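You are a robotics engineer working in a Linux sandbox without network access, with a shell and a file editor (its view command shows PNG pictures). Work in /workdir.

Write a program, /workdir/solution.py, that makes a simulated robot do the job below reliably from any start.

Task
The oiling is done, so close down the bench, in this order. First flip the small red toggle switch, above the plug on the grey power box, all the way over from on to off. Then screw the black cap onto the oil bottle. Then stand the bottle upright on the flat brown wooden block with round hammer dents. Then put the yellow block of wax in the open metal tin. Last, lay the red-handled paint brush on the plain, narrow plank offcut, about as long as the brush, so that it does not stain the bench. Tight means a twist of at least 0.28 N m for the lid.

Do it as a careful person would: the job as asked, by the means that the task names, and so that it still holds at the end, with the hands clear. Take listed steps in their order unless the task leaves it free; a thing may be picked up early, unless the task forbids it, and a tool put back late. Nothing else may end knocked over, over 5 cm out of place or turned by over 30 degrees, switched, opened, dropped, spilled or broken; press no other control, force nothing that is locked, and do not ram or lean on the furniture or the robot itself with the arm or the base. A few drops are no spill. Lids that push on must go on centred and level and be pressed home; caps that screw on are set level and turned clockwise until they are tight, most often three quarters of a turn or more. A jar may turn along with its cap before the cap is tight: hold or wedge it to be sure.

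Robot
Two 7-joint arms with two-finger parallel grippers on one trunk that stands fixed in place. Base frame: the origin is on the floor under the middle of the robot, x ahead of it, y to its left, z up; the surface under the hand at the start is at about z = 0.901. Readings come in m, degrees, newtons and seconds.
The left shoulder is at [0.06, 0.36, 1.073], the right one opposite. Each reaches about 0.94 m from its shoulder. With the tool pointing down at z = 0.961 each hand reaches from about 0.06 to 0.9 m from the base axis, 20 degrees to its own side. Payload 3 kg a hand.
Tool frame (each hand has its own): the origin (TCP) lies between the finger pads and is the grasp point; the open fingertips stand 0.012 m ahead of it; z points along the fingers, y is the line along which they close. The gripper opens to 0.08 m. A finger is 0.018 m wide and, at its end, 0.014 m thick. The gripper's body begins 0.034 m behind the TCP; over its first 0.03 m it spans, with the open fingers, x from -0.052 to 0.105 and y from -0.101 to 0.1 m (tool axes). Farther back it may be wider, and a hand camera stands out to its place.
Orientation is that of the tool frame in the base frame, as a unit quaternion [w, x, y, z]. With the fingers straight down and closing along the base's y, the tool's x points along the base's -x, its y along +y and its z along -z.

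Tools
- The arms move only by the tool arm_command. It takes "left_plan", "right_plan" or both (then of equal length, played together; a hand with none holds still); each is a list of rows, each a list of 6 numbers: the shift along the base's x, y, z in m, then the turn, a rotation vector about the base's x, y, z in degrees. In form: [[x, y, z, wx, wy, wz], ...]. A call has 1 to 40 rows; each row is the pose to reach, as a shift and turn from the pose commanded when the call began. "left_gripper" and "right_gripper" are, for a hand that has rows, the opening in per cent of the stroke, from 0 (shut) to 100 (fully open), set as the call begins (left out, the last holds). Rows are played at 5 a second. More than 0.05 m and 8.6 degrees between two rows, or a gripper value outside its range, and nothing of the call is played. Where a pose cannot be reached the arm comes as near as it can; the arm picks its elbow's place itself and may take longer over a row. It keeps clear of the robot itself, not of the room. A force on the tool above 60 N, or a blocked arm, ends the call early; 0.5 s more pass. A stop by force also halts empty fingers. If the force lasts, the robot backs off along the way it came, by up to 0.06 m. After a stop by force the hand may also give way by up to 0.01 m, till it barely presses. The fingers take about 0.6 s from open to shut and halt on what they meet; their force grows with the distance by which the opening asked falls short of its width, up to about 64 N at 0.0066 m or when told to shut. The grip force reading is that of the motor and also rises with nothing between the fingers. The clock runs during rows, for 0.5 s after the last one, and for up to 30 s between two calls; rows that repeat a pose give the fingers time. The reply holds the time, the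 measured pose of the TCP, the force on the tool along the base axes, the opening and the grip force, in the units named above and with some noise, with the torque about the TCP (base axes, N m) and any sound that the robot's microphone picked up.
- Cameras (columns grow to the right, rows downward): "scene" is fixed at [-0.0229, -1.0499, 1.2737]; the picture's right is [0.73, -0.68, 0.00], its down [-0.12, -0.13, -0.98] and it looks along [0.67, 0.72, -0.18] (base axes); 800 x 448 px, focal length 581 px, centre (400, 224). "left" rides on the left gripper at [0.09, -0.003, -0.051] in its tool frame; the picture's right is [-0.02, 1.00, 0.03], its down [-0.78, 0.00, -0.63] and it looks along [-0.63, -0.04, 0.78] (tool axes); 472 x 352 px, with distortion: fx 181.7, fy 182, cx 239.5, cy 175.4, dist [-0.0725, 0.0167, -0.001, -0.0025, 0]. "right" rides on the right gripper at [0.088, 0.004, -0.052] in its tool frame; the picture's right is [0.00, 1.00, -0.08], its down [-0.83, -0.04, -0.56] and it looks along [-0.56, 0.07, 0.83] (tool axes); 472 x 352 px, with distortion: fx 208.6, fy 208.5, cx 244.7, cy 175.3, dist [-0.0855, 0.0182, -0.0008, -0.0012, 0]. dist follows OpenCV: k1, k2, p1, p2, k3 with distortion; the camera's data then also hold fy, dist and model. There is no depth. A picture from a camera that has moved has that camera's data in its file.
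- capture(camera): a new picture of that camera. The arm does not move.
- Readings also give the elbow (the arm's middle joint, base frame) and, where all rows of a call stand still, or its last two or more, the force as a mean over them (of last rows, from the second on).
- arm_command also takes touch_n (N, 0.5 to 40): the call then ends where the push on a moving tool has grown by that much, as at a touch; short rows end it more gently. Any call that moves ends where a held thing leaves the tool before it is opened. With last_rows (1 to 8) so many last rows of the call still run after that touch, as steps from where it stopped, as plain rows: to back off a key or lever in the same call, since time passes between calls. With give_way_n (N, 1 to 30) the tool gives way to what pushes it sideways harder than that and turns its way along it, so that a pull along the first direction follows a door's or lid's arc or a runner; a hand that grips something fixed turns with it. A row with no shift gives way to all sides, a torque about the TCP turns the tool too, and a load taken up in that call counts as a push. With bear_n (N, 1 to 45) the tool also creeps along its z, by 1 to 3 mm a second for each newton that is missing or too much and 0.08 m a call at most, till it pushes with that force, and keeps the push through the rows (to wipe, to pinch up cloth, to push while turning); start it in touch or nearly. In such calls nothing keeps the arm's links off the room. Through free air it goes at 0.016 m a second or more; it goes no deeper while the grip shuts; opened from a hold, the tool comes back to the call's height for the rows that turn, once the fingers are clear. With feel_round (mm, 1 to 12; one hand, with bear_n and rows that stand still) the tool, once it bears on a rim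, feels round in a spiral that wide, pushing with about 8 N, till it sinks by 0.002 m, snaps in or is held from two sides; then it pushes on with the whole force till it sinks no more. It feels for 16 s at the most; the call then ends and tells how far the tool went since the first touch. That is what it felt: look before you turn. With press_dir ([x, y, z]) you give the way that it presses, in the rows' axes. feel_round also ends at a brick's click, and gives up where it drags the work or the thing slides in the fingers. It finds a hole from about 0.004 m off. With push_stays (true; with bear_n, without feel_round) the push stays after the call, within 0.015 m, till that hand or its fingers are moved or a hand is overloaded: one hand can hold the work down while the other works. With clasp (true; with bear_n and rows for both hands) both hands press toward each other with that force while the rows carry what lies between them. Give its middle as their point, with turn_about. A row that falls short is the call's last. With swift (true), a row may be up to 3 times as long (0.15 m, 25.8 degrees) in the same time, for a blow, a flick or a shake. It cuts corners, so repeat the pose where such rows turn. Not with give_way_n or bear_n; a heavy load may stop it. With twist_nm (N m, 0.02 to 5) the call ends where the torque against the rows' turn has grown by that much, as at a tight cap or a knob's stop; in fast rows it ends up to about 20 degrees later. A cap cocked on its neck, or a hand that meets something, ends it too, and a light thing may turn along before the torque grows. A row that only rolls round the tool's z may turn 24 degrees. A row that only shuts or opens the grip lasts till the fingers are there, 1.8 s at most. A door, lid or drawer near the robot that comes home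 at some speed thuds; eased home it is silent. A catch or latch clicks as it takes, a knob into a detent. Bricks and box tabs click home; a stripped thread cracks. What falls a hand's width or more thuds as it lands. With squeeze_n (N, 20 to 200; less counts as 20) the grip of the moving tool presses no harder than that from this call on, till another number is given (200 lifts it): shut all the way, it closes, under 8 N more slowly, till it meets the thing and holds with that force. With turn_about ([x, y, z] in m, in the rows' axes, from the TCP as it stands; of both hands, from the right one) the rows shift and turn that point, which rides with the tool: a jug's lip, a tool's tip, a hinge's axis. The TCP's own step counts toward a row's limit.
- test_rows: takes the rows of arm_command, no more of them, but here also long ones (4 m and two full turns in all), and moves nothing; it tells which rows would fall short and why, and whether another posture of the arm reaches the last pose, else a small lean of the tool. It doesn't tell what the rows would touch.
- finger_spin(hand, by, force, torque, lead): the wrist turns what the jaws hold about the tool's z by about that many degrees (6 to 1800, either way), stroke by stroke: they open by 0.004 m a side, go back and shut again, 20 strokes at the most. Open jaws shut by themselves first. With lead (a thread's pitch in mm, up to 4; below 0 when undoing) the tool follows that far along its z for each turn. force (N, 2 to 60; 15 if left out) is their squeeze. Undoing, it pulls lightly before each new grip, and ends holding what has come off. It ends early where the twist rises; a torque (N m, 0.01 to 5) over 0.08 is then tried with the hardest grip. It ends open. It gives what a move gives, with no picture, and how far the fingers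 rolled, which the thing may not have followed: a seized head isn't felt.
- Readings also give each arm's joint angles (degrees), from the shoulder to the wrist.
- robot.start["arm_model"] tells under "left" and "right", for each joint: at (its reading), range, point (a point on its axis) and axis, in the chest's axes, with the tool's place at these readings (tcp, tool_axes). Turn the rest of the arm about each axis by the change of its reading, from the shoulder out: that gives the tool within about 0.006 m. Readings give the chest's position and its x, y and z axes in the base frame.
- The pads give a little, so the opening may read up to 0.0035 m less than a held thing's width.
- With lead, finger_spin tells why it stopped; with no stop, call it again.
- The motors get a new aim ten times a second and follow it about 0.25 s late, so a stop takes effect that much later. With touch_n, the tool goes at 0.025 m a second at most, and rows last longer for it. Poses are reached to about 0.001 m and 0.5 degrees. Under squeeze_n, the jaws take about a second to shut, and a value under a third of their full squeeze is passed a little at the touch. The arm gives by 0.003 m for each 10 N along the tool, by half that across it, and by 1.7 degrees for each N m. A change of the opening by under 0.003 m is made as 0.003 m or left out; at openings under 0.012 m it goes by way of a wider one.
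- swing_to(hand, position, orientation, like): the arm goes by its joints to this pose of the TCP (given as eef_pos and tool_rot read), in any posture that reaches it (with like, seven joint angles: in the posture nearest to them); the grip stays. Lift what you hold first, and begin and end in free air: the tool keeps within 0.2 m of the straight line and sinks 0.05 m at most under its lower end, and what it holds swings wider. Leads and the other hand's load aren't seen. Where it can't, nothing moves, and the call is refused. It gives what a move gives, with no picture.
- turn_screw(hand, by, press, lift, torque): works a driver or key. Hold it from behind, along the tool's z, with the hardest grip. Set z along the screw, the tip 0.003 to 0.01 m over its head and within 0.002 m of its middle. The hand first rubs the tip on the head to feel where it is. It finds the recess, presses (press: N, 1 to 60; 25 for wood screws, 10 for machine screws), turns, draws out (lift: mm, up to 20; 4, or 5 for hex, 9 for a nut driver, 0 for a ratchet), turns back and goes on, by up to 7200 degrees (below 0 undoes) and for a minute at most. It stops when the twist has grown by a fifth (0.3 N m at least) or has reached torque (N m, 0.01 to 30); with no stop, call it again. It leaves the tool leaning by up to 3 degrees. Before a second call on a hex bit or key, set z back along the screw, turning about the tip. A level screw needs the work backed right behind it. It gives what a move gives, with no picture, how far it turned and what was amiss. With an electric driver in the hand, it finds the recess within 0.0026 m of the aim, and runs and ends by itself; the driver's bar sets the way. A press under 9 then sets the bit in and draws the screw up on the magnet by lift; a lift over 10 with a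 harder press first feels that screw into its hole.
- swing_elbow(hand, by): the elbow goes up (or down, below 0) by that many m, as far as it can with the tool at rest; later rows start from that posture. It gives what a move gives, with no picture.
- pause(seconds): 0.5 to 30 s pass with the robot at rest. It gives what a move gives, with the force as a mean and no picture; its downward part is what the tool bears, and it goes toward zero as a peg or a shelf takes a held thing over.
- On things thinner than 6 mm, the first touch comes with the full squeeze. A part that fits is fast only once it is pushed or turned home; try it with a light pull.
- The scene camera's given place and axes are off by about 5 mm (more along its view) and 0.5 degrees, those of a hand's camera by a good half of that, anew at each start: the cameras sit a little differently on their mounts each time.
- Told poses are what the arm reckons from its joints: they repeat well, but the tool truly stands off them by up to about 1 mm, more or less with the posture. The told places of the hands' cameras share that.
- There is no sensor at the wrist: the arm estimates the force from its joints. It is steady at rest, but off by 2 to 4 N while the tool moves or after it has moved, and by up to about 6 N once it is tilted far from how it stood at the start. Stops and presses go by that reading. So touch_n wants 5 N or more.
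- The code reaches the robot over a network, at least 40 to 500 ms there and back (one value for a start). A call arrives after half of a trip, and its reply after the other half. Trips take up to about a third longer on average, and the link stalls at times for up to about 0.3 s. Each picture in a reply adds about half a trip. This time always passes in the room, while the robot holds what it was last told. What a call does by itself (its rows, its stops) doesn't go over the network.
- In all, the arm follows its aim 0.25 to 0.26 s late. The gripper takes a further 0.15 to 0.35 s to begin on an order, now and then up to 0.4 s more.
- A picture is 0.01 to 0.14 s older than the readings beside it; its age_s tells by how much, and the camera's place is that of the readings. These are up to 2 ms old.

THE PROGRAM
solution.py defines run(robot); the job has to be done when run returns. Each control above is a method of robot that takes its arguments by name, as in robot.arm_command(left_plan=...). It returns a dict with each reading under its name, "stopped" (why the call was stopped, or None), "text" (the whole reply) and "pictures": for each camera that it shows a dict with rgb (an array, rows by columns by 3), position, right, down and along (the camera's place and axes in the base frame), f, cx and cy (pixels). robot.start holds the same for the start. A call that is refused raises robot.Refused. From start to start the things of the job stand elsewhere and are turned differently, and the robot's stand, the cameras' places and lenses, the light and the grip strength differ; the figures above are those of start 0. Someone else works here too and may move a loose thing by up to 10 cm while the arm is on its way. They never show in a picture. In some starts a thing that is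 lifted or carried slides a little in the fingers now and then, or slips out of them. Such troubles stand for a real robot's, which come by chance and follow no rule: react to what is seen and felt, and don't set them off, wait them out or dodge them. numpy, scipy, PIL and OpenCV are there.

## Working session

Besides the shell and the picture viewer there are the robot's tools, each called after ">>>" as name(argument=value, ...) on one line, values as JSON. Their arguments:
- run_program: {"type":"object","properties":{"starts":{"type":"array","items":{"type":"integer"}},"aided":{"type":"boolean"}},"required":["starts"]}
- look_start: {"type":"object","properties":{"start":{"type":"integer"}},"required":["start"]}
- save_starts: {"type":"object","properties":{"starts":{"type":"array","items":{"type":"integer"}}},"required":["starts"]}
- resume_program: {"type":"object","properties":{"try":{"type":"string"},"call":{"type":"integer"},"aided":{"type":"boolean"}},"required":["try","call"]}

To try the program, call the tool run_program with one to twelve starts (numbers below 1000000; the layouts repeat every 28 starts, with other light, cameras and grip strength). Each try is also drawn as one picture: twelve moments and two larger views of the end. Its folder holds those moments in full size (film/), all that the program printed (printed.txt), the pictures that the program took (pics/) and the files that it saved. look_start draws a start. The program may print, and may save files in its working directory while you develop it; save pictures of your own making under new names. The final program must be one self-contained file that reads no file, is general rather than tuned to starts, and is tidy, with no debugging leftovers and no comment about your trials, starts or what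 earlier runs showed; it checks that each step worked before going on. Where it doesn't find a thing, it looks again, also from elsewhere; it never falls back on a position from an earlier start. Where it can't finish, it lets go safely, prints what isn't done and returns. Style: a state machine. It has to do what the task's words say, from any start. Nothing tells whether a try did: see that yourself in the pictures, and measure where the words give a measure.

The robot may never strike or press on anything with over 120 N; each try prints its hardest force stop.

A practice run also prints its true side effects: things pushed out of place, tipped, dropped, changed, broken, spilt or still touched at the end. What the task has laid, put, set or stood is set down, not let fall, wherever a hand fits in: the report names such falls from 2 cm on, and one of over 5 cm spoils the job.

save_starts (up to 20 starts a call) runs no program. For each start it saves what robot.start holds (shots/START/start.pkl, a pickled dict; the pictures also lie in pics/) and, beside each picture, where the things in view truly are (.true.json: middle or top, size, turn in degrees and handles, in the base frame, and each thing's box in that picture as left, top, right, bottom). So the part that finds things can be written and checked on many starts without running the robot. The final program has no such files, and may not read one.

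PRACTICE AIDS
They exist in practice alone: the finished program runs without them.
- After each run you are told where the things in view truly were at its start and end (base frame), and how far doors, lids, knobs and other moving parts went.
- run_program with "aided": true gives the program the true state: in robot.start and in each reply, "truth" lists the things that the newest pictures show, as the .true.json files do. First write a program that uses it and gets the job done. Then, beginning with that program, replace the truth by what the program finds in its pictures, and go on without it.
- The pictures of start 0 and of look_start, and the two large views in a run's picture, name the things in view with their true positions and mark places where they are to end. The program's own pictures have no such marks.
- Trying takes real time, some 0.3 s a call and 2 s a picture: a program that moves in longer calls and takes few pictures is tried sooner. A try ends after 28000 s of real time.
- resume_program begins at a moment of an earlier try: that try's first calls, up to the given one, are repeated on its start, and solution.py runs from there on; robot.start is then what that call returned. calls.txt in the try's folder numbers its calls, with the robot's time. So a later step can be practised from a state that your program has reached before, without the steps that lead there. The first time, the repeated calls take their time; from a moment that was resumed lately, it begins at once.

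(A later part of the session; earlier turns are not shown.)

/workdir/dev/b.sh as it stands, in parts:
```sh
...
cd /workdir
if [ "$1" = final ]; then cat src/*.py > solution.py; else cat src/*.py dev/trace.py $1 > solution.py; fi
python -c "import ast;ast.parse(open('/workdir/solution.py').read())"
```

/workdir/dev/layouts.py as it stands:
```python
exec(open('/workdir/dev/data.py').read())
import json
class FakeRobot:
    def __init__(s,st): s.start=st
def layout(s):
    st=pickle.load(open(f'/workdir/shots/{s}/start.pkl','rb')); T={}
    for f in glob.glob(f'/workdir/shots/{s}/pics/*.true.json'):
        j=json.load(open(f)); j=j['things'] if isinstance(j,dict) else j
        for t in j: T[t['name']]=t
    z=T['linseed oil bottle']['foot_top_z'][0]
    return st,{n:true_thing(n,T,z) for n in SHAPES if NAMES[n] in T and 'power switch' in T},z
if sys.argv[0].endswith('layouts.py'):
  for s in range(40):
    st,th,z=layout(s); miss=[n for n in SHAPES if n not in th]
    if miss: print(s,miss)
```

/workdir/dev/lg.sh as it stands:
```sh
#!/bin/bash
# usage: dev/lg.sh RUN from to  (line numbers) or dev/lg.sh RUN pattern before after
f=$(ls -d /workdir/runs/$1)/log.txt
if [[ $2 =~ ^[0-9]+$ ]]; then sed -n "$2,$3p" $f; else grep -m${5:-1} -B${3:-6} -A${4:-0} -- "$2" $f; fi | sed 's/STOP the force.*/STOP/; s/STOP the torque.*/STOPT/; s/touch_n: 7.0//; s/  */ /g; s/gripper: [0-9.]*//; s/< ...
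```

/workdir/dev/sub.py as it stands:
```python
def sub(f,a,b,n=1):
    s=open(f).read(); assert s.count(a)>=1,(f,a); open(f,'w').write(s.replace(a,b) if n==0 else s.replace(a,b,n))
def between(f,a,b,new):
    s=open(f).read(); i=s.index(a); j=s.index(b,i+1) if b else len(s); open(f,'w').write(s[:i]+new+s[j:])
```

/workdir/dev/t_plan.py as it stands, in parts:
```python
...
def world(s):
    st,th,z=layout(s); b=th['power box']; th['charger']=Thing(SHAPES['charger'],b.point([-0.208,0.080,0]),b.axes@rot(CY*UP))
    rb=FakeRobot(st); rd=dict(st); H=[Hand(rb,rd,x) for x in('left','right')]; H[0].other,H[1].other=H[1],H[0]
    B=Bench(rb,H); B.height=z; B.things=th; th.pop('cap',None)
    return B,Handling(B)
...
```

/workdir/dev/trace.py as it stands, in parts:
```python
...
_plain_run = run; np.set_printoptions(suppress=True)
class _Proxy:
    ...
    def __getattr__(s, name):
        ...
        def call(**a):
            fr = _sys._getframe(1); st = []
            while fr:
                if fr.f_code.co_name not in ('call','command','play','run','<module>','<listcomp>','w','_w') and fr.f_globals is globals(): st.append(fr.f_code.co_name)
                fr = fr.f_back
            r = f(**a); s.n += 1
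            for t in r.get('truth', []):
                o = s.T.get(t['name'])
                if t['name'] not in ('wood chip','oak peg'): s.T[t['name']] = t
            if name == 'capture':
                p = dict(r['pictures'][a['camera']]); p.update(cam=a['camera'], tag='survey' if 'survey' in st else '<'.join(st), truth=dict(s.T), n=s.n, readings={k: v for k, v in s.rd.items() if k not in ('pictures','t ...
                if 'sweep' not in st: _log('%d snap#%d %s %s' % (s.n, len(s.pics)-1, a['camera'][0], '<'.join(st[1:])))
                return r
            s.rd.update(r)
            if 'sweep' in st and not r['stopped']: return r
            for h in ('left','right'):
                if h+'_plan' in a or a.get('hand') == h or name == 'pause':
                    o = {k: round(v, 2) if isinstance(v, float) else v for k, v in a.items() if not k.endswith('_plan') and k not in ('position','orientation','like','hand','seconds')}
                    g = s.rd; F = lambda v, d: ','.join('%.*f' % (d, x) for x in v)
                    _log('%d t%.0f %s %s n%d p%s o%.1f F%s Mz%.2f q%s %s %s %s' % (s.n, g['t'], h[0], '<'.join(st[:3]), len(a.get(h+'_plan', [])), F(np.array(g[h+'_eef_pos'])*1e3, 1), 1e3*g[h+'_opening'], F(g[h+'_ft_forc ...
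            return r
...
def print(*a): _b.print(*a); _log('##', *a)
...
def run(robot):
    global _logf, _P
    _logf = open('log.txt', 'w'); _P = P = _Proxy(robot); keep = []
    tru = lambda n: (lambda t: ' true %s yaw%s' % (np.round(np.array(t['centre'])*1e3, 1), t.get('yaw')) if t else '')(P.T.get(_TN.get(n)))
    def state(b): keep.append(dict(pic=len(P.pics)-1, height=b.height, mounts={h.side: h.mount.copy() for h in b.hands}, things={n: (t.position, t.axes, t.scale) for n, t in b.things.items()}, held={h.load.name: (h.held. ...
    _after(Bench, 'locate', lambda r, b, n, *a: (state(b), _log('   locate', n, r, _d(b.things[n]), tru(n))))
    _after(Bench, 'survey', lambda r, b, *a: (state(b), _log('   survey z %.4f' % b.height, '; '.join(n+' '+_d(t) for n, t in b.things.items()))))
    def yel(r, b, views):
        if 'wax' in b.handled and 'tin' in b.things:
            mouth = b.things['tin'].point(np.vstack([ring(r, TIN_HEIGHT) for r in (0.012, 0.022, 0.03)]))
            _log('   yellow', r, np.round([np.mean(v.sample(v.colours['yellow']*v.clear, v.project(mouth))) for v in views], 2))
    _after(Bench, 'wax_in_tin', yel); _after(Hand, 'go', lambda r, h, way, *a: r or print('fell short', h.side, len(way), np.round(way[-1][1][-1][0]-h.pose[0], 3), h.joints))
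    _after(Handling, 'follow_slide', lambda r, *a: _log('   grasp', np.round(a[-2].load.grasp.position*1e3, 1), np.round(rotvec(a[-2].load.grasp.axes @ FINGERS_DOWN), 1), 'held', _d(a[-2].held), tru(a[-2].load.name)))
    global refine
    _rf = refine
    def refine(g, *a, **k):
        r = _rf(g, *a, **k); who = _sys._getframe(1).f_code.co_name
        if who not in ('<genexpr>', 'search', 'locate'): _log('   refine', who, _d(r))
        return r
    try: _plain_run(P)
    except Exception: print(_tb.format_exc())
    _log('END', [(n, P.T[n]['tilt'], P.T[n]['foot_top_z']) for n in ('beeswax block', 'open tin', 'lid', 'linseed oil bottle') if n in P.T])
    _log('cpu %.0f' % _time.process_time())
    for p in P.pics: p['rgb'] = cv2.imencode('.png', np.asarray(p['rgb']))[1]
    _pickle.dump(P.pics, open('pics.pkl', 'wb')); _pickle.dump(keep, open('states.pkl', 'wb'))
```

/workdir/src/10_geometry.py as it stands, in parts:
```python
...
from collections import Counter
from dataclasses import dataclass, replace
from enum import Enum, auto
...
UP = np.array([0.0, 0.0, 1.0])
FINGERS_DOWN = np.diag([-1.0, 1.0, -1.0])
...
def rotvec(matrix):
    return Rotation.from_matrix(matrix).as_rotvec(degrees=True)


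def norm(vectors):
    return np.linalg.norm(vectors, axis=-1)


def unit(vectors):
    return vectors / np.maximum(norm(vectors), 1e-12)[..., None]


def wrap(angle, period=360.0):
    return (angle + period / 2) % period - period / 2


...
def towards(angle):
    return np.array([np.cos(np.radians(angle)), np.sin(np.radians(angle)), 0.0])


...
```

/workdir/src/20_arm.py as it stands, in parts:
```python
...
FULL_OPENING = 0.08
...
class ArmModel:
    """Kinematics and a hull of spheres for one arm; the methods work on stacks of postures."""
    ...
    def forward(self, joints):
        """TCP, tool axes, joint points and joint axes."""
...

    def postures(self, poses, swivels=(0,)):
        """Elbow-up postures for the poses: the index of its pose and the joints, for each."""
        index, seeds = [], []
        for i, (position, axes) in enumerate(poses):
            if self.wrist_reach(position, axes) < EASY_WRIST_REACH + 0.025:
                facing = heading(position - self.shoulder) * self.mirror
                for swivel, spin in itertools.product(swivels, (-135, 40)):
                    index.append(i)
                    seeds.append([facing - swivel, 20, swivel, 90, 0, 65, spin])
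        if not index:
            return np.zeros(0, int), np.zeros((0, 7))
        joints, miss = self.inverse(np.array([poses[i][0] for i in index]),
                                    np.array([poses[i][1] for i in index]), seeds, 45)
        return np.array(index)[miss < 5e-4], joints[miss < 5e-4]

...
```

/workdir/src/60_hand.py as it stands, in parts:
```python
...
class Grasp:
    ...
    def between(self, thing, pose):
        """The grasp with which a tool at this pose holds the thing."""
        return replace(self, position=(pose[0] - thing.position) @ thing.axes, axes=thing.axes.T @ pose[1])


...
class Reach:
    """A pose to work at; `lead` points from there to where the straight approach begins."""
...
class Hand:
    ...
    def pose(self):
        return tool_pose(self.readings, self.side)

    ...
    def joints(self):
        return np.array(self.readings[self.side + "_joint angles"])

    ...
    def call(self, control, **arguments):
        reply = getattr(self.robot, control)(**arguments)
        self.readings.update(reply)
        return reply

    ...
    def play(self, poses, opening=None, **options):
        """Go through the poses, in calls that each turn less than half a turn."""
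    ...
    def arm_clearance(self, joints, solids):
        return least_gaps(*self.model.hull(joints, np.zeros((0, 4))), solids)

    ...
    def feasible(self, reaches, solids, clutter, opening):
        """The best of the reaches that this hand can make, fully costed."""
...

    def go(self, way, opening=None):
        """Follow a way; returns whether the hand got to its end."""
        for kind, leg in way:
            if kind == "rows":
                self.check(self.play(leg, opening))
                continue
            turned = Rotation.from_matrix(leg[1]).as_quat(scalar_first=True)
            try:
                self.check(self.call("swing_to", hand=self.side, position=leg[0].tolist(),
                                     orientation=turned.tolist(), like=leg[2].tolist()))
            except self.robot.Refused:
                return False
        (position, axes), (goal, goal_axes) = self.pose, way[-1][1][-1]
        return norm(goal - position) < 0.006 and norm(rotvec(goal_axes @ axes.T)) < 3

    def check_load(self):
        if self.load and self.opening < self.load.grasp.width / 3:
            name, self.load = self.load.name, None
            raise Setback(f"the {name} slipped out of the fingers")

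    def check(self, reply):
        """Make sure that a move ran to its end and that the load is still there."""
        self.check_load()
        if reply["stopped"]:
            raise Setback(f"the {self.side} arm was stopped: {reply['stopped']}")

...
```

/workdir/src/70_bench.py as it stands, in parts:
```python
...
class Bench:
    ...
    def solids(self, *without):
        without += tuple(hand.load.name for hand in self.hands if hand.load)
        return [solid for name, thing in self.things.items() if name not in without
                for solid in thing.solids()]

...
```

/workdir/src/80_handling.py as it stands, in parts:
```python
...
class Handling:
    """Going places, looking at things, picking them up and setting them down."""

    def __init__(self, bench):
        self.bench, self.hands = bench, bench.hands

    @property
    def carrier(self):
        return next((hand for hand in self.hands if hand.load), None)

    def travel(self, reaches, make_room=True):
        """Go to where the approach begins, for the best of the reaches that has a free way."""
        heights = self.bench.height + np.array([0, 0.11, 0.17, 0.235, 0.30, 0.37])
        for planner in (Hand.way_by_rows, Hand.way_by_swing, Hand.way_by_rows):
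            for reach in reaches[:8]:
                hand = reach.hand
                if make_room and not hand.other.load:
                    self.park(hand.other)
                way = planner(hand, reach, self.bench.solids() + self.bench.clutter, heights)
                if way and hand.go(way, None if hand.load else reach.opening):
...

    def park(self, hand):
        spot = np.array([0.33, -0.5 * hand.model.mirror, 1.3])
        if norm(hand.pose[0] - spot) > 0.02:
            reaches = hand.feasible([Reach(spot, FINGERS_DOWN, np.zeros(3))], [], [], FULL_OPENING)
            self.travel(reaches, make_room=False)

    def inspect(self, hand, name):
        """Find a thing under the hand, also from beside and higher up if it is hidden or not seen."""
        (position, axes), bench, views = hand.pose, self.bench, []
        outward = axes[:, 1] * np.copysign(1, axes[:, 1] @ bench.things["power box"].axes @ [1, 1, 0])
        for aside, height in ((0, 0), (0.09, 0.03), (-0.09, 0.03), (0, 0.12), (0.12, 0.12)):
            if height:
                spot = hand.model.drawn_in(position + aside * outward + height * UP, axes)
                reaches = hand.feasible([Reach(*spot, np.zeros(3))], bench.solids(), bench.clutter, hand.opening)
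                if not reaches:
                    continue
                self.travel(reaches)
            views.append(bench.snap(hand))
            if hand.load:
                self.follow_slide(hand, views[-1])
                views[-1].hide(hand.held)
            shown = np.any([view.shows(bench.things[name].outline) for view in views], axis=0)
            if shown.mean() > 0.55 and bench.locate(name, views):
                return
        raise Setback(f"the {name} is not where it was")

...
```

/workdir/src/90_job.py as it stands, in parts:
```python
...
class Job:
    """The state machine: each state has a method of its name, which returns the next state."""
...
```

```bash
cd /workdir; dev/lg.sh 016_start4 146 200 | grep -v -E "snap#|survey z|yellow" | cut -c1-150 | head -40; python - <<'E'
import cv2,numpy as np,glob
f=sorted(glob.glob('/workdir/runs/016_start4/film/*'))
a=[cv2.imread(x) for x in f[7:11]]
cv2.imwrite('/workdir/tmp/a.png',np.vstack([np.hstack(a[:2]),np.hstack(a[2:])]))
E
```

```text
 locate wax True [826.6 455.2 901.9] yaw0 s0.00 true [829. 456. 933.] yaw86.0
151 t237 l go<travel<park n15 p330.0,499.5,1300.3 o80.0 F0,-0,-0 Mz-0.02 q78,62,-147,119,32,115,-71  
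152 t242 r go n21 p704.2,149.4,982.4 o52.0 F-0,0,-1 Mz-0.09 q31,54,17,53,-25,64,49  
 locate brush True [789.3 150.1 897.9] yaw1 s0.37 true [784. 149. 908.] yaw1.0
154 t243 r go n1 p712.0,147.7,985.3 o52.0 F-2,1,-2 Mz-0.10 q32,56,17,50,-26,65,47  
155 t247 r feel<seize<pick_up n11 p711.2,148.7,913.8 o52.0 F-2,-0,0 Mz0.03 q 
156 t248 r grip<seize<pick_up n1 p711.2,148.7,913.9 o30.2 F-2,0,0 Mz0.03 q squeeze_n: 50,  
157 t250 r move<seize<pick_up n4 p711.0,148.3,983.6 o30.2 F-1,0,-2 Mz-0.13 q 
158 t253 r go n12 p373.7,138.3,1005.3 o30.2 F-1,1,-1 Mz-0.06 q-12,26,77,121,-48,52,79 
## fell short right 1 [-0.113 -0.004 0.007] [-11.7 25.7 76.6 120.6 -48.2 52.5 78.6]
159 t254 r go n3 p373.5,137.8,1004.7 o30.2 F-1,0,-1 Mz-0.07 q-12,26,77,121,-48,52,79 
## fell short right 1 [-0.113 -0.003 0.007] [-11.6 25.6 76.6 120.7 -48.1 52.4 78.6]
## LAY_BRUSH: there is no free way to the work
160 t255 r move<rise<clear_hands n2 p373.5,137.8,1004.6 o30.2 F-1,0,-1 Mz-0.07 q 
161 t258 r go<travel<put_back n10 p711.1,148.8,968.1 o30.2 F-2,1,-0 Mz-0.12 q18,63,47,51,-55,70,56 
162 t262 r feel<put_back<clear_hands n20 p711.2,148.7,913.9 o30.2 F0,1,1 Mz-0.13 q STOP
163 t263 r grip<let_go<put_back n1 p711.2,148.7,913.9 o37.2 F0,1,1 Mz-0.13 q  
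164 t265 r move<shift<let_go n4 p711.4,148.2,964.2 o37.2 F-1,3,-1 Mz-0.11 q 
165 t270 r go<travel<park n21 p329.8,-499.6,1299.4 o79.6 F0,0,0 Mz-0.10 q-119,70,147,118,-37,122,26  
183 t290 l go<travel<park n8 p329.6,499.4,1299.9 o80.0 F2,0,-1 Mz-0.29 q75,64,-147,119,33,116,-73  
184 t292 r go n8 p704.8,148.7,983.6 o51.6 F1,1,0 Mz0.00 q-120,-60,139,53,28,65,30  
 locate brush True [786.9 150.4 897.9] yaw1 s0.35 true [784. 149. 908.] yaw0.0
186 t293 r go n1 p708.7,149.7,984.1 o51.6 F-2,-0,1 Mz-0.05 q-121,-61,139,50,28,66,30  
187 t297 r feel<seize<pick_up n12 p709.1,149.9,914.0 o51.6 F0,1,2 Mz-0.11 q 
188 t299 r grip<seize<pick_up n1 p709.1,149.9,914.2 o30.4 F0,1,2 Mz-0.09 q squeeze_n: 50,  
189 t300 r move<seize<pick_up n4 p708.8,149.7,983.6 o30.4 F-1,0,-0 Mz-0.10 q 
190 t303 r go n12 p498.7,137.5,1009.7 o30.4 F-1,0,-1 Mz0.03 q-108,-19,156,108,-4,43,45 
## fell short right 1 [-0.238 -0.004 0.002] [-107.5 -19.3 156.1 107.6 -3.6 43.2 44.9]
191 t304 r go n6 p499.7,137.4,1009.8 o30.4 F-1,1,-2 Mz-0.08 q-108,-19,156,107,-4,43,45 
## fell short right 1 [-0.239 -0.004 0.002] [-107.7 -19.4 156.1 107.4 -3.5 43.4 44.6]
## LAY_BRUSH: there is no free way to the work
192 t305 r move<rise<clear_hands n2 p499.9,137.7,1059.2 o30.4 F0,2,0 Mz-0.09 q 
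193 t307 r go<travel<put_back n6 p708.7,150.4,968.9 o30.4 F-1,1,-0 Mz-0.06 q-121,-61,141,52,26,63,30 
194 t311 r feel<put_back<clear_hands n20 p708.9,149.1,914.2 o30.4 F-0,0,3 Mz-0.09 q STOP
195 t312 r grip<let_go<put_back n1 p708.9,149.0,914.2 o37.3 F-0,0,3 Mz-0.09 q  
196 t314 r move<shift<let_go n4 p708.8,148.9,964.0 o37.3 F0,2,-1 Mz-0.10 q 
197 t318 r go<travel<park n21 p330.0,-499.3,1299.4 o80.0 F0,-0,-1 Mz0.05 q-124,67,146,118,-35,119,22  
215 t339 l go<travel<park n8 p329.6,500.0,1300.0 o80.0 F2,-0,-1 Mz-0.22 q72,65,-147,119,34,117,-75  
216 t341 r go n8 p704.7,149.9,985.7 o52.0 F1,-1,-0 Mz-0.03 q-121,-59,142,52,25,65,32  
 locate brush True [786.3 150.1 897.9] yaw0 s0.39 true [784. 149. 908.] yaw0.0
```

View /workdir/tmp/a.png

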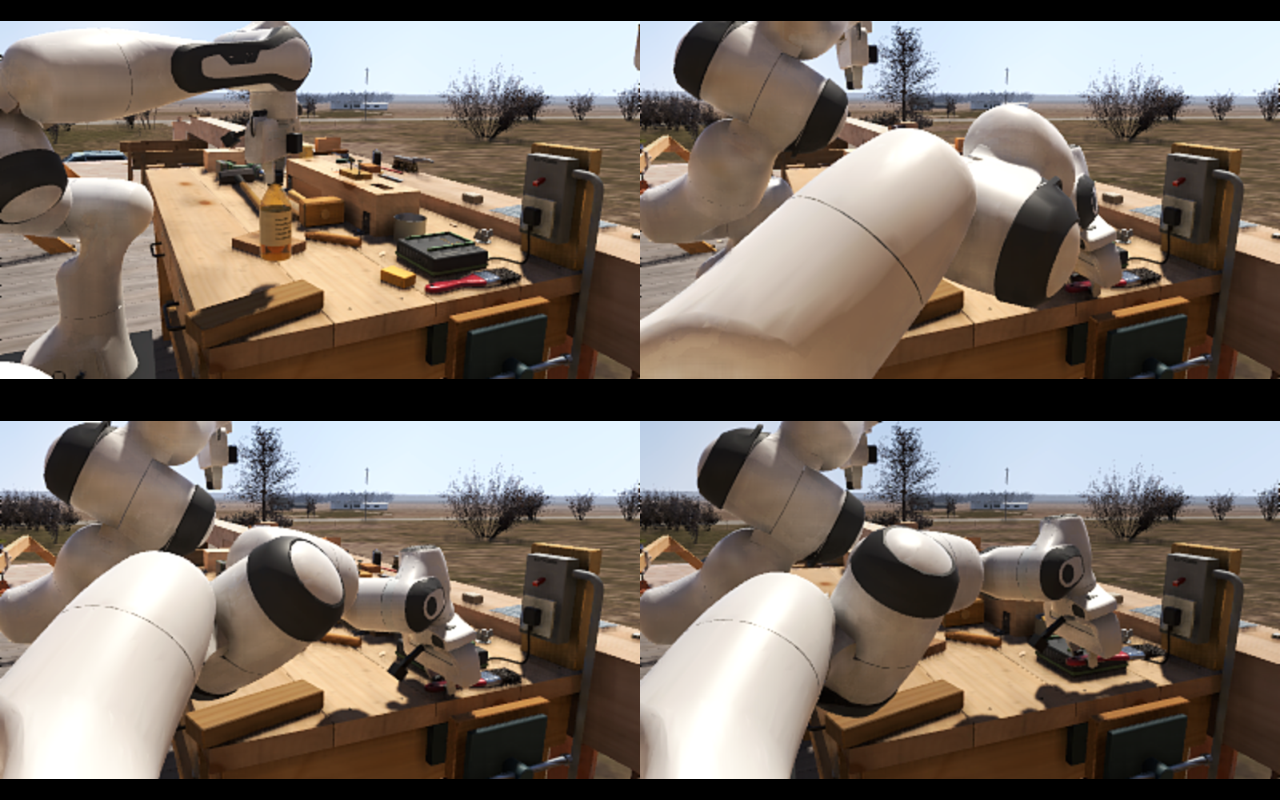

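```bash
cd /workdir && cat > dev/swivel.py <<'E'
exec(open('/workdir/dev/layouts.py').read())
import re
st=layout(0)[0]; M={h[0]:ArmModel(st,h) for h in('left','right')}
def swivel(m,q):
    P=m.forward(q)[2][0]; a=unit(P[4]-m.shoulder); e=P[3]-m.shoulder; e=e-a*(e@a); u=unit(UP-a*a[2])
    return m.mirror*np.degrees(np.arctan2(np.cross(u,e)@a,u@e))
for d in sorted(glob.glob('/workdir/runs/'+sys.argv[1])):
    o={'l':'','r':''}; last={}
    for l in open(d+'/log.txt'):
        g=re.match(r'(\d+) t\d+ ([lr]) (\S+) n(\d+) .* q(-?\d\S+)',l)
        if g and (int(g[4])>2 or g[4]=='0'):
            q=np.array(g[5].split(','),float); o[g[2]]+=' %s%s:%d/%d'%('P' if 'park' in g[3] else '','S' if g[4]=='0' else '',swivel(M[g[2]],q),q[2])
    print(d[-8:],'L',o['l'],'\n         R',o['r'])
E
python dev/swivel.py '016*'
```

```text
_start11 L  P:55/-29 :15/24 P:52/-28 
         R  :-5/-18 :0/-5 :0/-3 :1/7 :-3/12 :0/0 :5/13 :-1/63 :0/58 :-2/61 P:-7/5
_start13 L  P:47/-26 :28/54 P:45/-26 
         R  :0/0 :-1/6 :-2/13 :6/16 :1/-8 :2/5 :3/5 :2/5 :1/-8 :1/-5 :14/-38 :-1/-35 P:29/-17 P:25/-16
_start14 L  P:38/-23 :12/19 :-3/21 P:46/-26 :67/-104 P:47/-26 
         R  :-1/-4 P:20/-13 :-4/39 :3/24 :22/31 :6/25 :-5/42 :8/43 :-19/37 :-4/46 :12/43 :25/36 :0/15 :-6/45 P:35/-22
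6_start2 L  :-6/-11 P:22/-14 :-11/-18 P:31/-19 :13/-14 :8/-31 :27/-50 :-19/-53 :-63/-74 :-20/-55 :-66/-111 :-60/-107 :-65/-110 P:-52/-152 
         R  P:34/-21 P:22/-14 :12/19 :15/22 P:34/-21 :-15/-32 P:24/-16
_start21 L  :-7/-14 :-1/14 :-1/4 :24/-24 :1/8 :-10/-23 P:38/-23 
         R  P:34/-21 :-16/-39 P:33/-21 :5/8 :1/22 P:50/-27
_start23 L  P:47/-26 P:44/-25 :-33/-45 P:73/-32 
         R  :0/2 P:12/-8 :-2/-7 :0/12 :2/12 :17/29 :1/6 :0/-4 :1/3 :0/1 :-2/24 P:32/-20
6_start4 L  :-27/-37 P:41/-24 :-27/-36 :-58/-97 :-31/-135 :-33/-146 :-47/-127 :-49/-83 :-72/-81 :-70/-87 :-70/-79 P:-74/-147 P:-78/-147 P:-80/-147 :-88/-95 :-86/-115 :-84/-129 :-85/-115 P:-39/-156 
         R  P:34/-21 P:23/-15 :-22/-51 P:22/-14 :13/17 :26/77 :26/77 :41/47 P:91/147 :-34/139 :-7/156 :-7/156 :-33/141 P:85/146 :-32/142 :-16/148 :-8/162 :-8/162 :-52/118 P:-22/14 P:-34/21
6_start8 L  P:50/-28 P:50/-27 :27/50 P:47/-26 
         R  :0/0 P:8/-6 :0/-2 :0/6 :-5/14 :-14/25 :-4/19 :3/14 :0/0 :-6/11 :-11/40 :14/21 :0/10 :-9/18 :-5/12 :-9/19 P:8/-6
```

```bash
cd /workdir && cat > tmp/e.py <<'E'
exec(open('dev/sub.py').read())
between('src/60_hand.py','    def go(self, way, opening=None):','    def check_load(self):','''    def go(self, way, opening=None):
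        """Follow a way and end it with the elbow up; returns whether the hand got there."""
        for kind, leg in way:
            if kind == "rows":
                self.check(self.play(leg, opening))
            elif not self.swing(*leg):
                return False
        if self.shoulder_twisted:
            with suppress(self.robot.Refused):
                self.call("swing_elbow", hand=self.side, by=0.3)
        (position, axes), (goal, goal_axes) = self.pose, way[-1][1][-1]
        return norm(goal - position) < 0.006 and norm(rotvec(goal_axes @ axes.T)) < 3

    def swing(self, position, axes, posture):
        """Go by the joints; returns whether the robot agreed to."""
        orientation = Rotation.from_matrix(axes).as_quat(scalar_first=True)
        try:
            self.check(self.call("swing_to", hand=self.side, position=position.tolist(),
                                 orientation=orientation.tolist(), like=posture.tolist()))
        except self.robot.Refused:
            return False
        return True

''')
sub('src/60_hand.py','''    @property
    def opening(self):''','''    @property
    def shoulder_twisted(self):
        return abs(self.joints[2]) > 30

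    @property
    def opening(self):''')
sub('src/10_geometry.py','from dataclasses','from contextlib import suppress\nfrom dataclasses')
between('src/80_handling.py','    def park(self, hand):','    def inspect(','''    def park(self, hand):
        """Out of the way with the upper arm upright, so that the shoulder can untwist on the spot."""
        spot = hand.model.shoulder + 0.535 * towards(-55 * hand.model.mirror) + 0.265 * UP
        if norm(hand.pose[0] - spot) > 0.02:
            reaches = hand.feasible([Reach(spot, FINGERS_DOWN, np.zeros(3))], [], [], FULL_OPENING)
            self.travel(reaches, make_room=False)
            if hand.shoulder_twisted:
                turn, _, twist, *rest = hand.joints
                hand.swing(spot, FINGERS_DOWN, np.array([wrap(turn + twist), 0, 0, *rest]))

''')
sub('src/20_arm.py','poses, swivels=(0,)):','poses):')
sub('src/20_arm.py','for swivel, spin in itertools.product(swivels, (-135, 40)):','for spin in (-135, 40):')
sub('src/20_arm.py','[facing - swivel, 20, swivel, 90, 0, 65, spin]','[facing, 20, 0, 90, 0, 65, spin]')
sub('dev/trace.py',"""            if 'sweep' in st and not r['stopped']: return r
""","""            if getattr(s, 'job', None) and s.job.bench.height:
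                B = s.job.bench
                for H in B.hands:
                    if H.side+'_plan' in a or a.get('hand') == H.side:
                        gap = H.arm_clearance(np.array(s.rd[H.side+'_joint angles']), B.solids() + B.clutter)[0]
                        if gap < 0.02: print('arm gap %.3f call %d %s' % (gap, s.n, '<'.join(st[:3])))
            if r['stopped'] and ('blocked' in r['stopped'] or 'its limit' in r['stopped']): print('call %d %s: %s' % (s.n, '<'.join(st[:3]), r['stopped'][:150]))
            if 'sweep' in st and not r['stopped']: return r
""")
sub('dev/trace.py',"    try: _plain_run(P)","    try: P.job = Job(P); P.job.run()")
sub('dev/trace.py',"if 'go' in st else ''","if 'go' in st or 'swing' in st else ''")
sub('dev/trace.py',"            r = f(**a); s.n += 1\n","""            try: r = f(**a)
            except s.Refused as e: print('refused', name, '<'.join(st[:3]), str(e)[:150]); raise
            s.n += 1
""")
E
python tmp/e.py; dev/b.sh; cat > tmp/t.py <<'E'
exec(open('/workdir/dev/t_plan.py').read())
B,W=world(4)
for h in B.hands:
    spot = h.model.shoulder + 0.535 * towards(-55 * h.model.mirror) + 0.265 * UP
    print(spot,h.model.postures([(spot,FINGERS_DOWN)])[1].round())
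E
python tmp/t.py; grep -E "locate (brush|offcut)|grasp|set_down|seize" runs/016_start14/log.txt | tail -14 | cut -c1-170
```

```text
[0.4 0.8 1.3] [[-55.   1.  -0.  78.   0. 101. -55.]
 [-55.   1.  -0.  78.   0. 101. -55.]]
[ 0.4 -0.8  1.3] [[-55.   1.  -0.  78.   0. 101. -55.]
 [-55.   1.  -0.  78.   0. 101. -55.]]
143 snap#29 r inspect<home_in<seize<pick_up<deliver<lay_brush
   locate brush True [ 658.5 -423.3  904.9] yaw-46 s0.42  true [ 654. -420.  911.] yaw-45.0
145 t253 r feel<seize<pick_up n12 p604.6,-367.5,921.3 o51.9 F1,0,3 Mz-0.13 q touch_n: 7.0  
146 t254 r grip<seize<pick_up n1 p604.7,-367.4,921.3 o29.6 F2,0,3 Mz-0.11 q squeeze_n: 50, gripper: 0.0  
147 t256 r move<seize<pick_up n4 p603.8,-368.0,990.5 o29.6 F1,2,-1 Mz-0.27 q   
149 snap#30 r inspect<home_in<carry<set_down<deliver<lay_brush
   grasp [-77.5   0.5  16.4] [  0.1 -14.7  -0.1] held [ 448.3  -14.5 1003.7] yaw-26 s0.42  true [ 443.  -12. 1009.] yaw-26.0
   locate offcut True [440.8 -12.2 904.9] yaw155 s0.40  true [451. -16. 920.] yaw154.0
151 snap#31 r inspect<home_in<carry<set_down<deliver<lay_brush
   grasp [-77.5   0.5  16.4] [  0.1 -14.7  -0.1] held [ 440.9  -12.9 1001.1] yaw-26 s0.42  true [ 436.  -11. 1006.] yaw-26.0
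   locate offcut True [440.7 -12.3 904.9] yaw155 s0.40  true [451. -16. 920.] yaw154.0
153 t266 r feel<set_down<deliver n18 p370.6,22.2,957.0 o29.6 F1,1,2 Mz-0.17 q touch_n: 7.0 STOP the force on the tool changed by as much as was  
154 t267 r grip<let_go<set_down n1 p370.4,21.7,956.9 o43.5 F1,2,1 Mz-0.27 q gripper: 54.5  
   locate brush True [441.4 -12.4 940.1] yaw-26 s0.36  true [434.  -9. 946.] yaw-26.0
```

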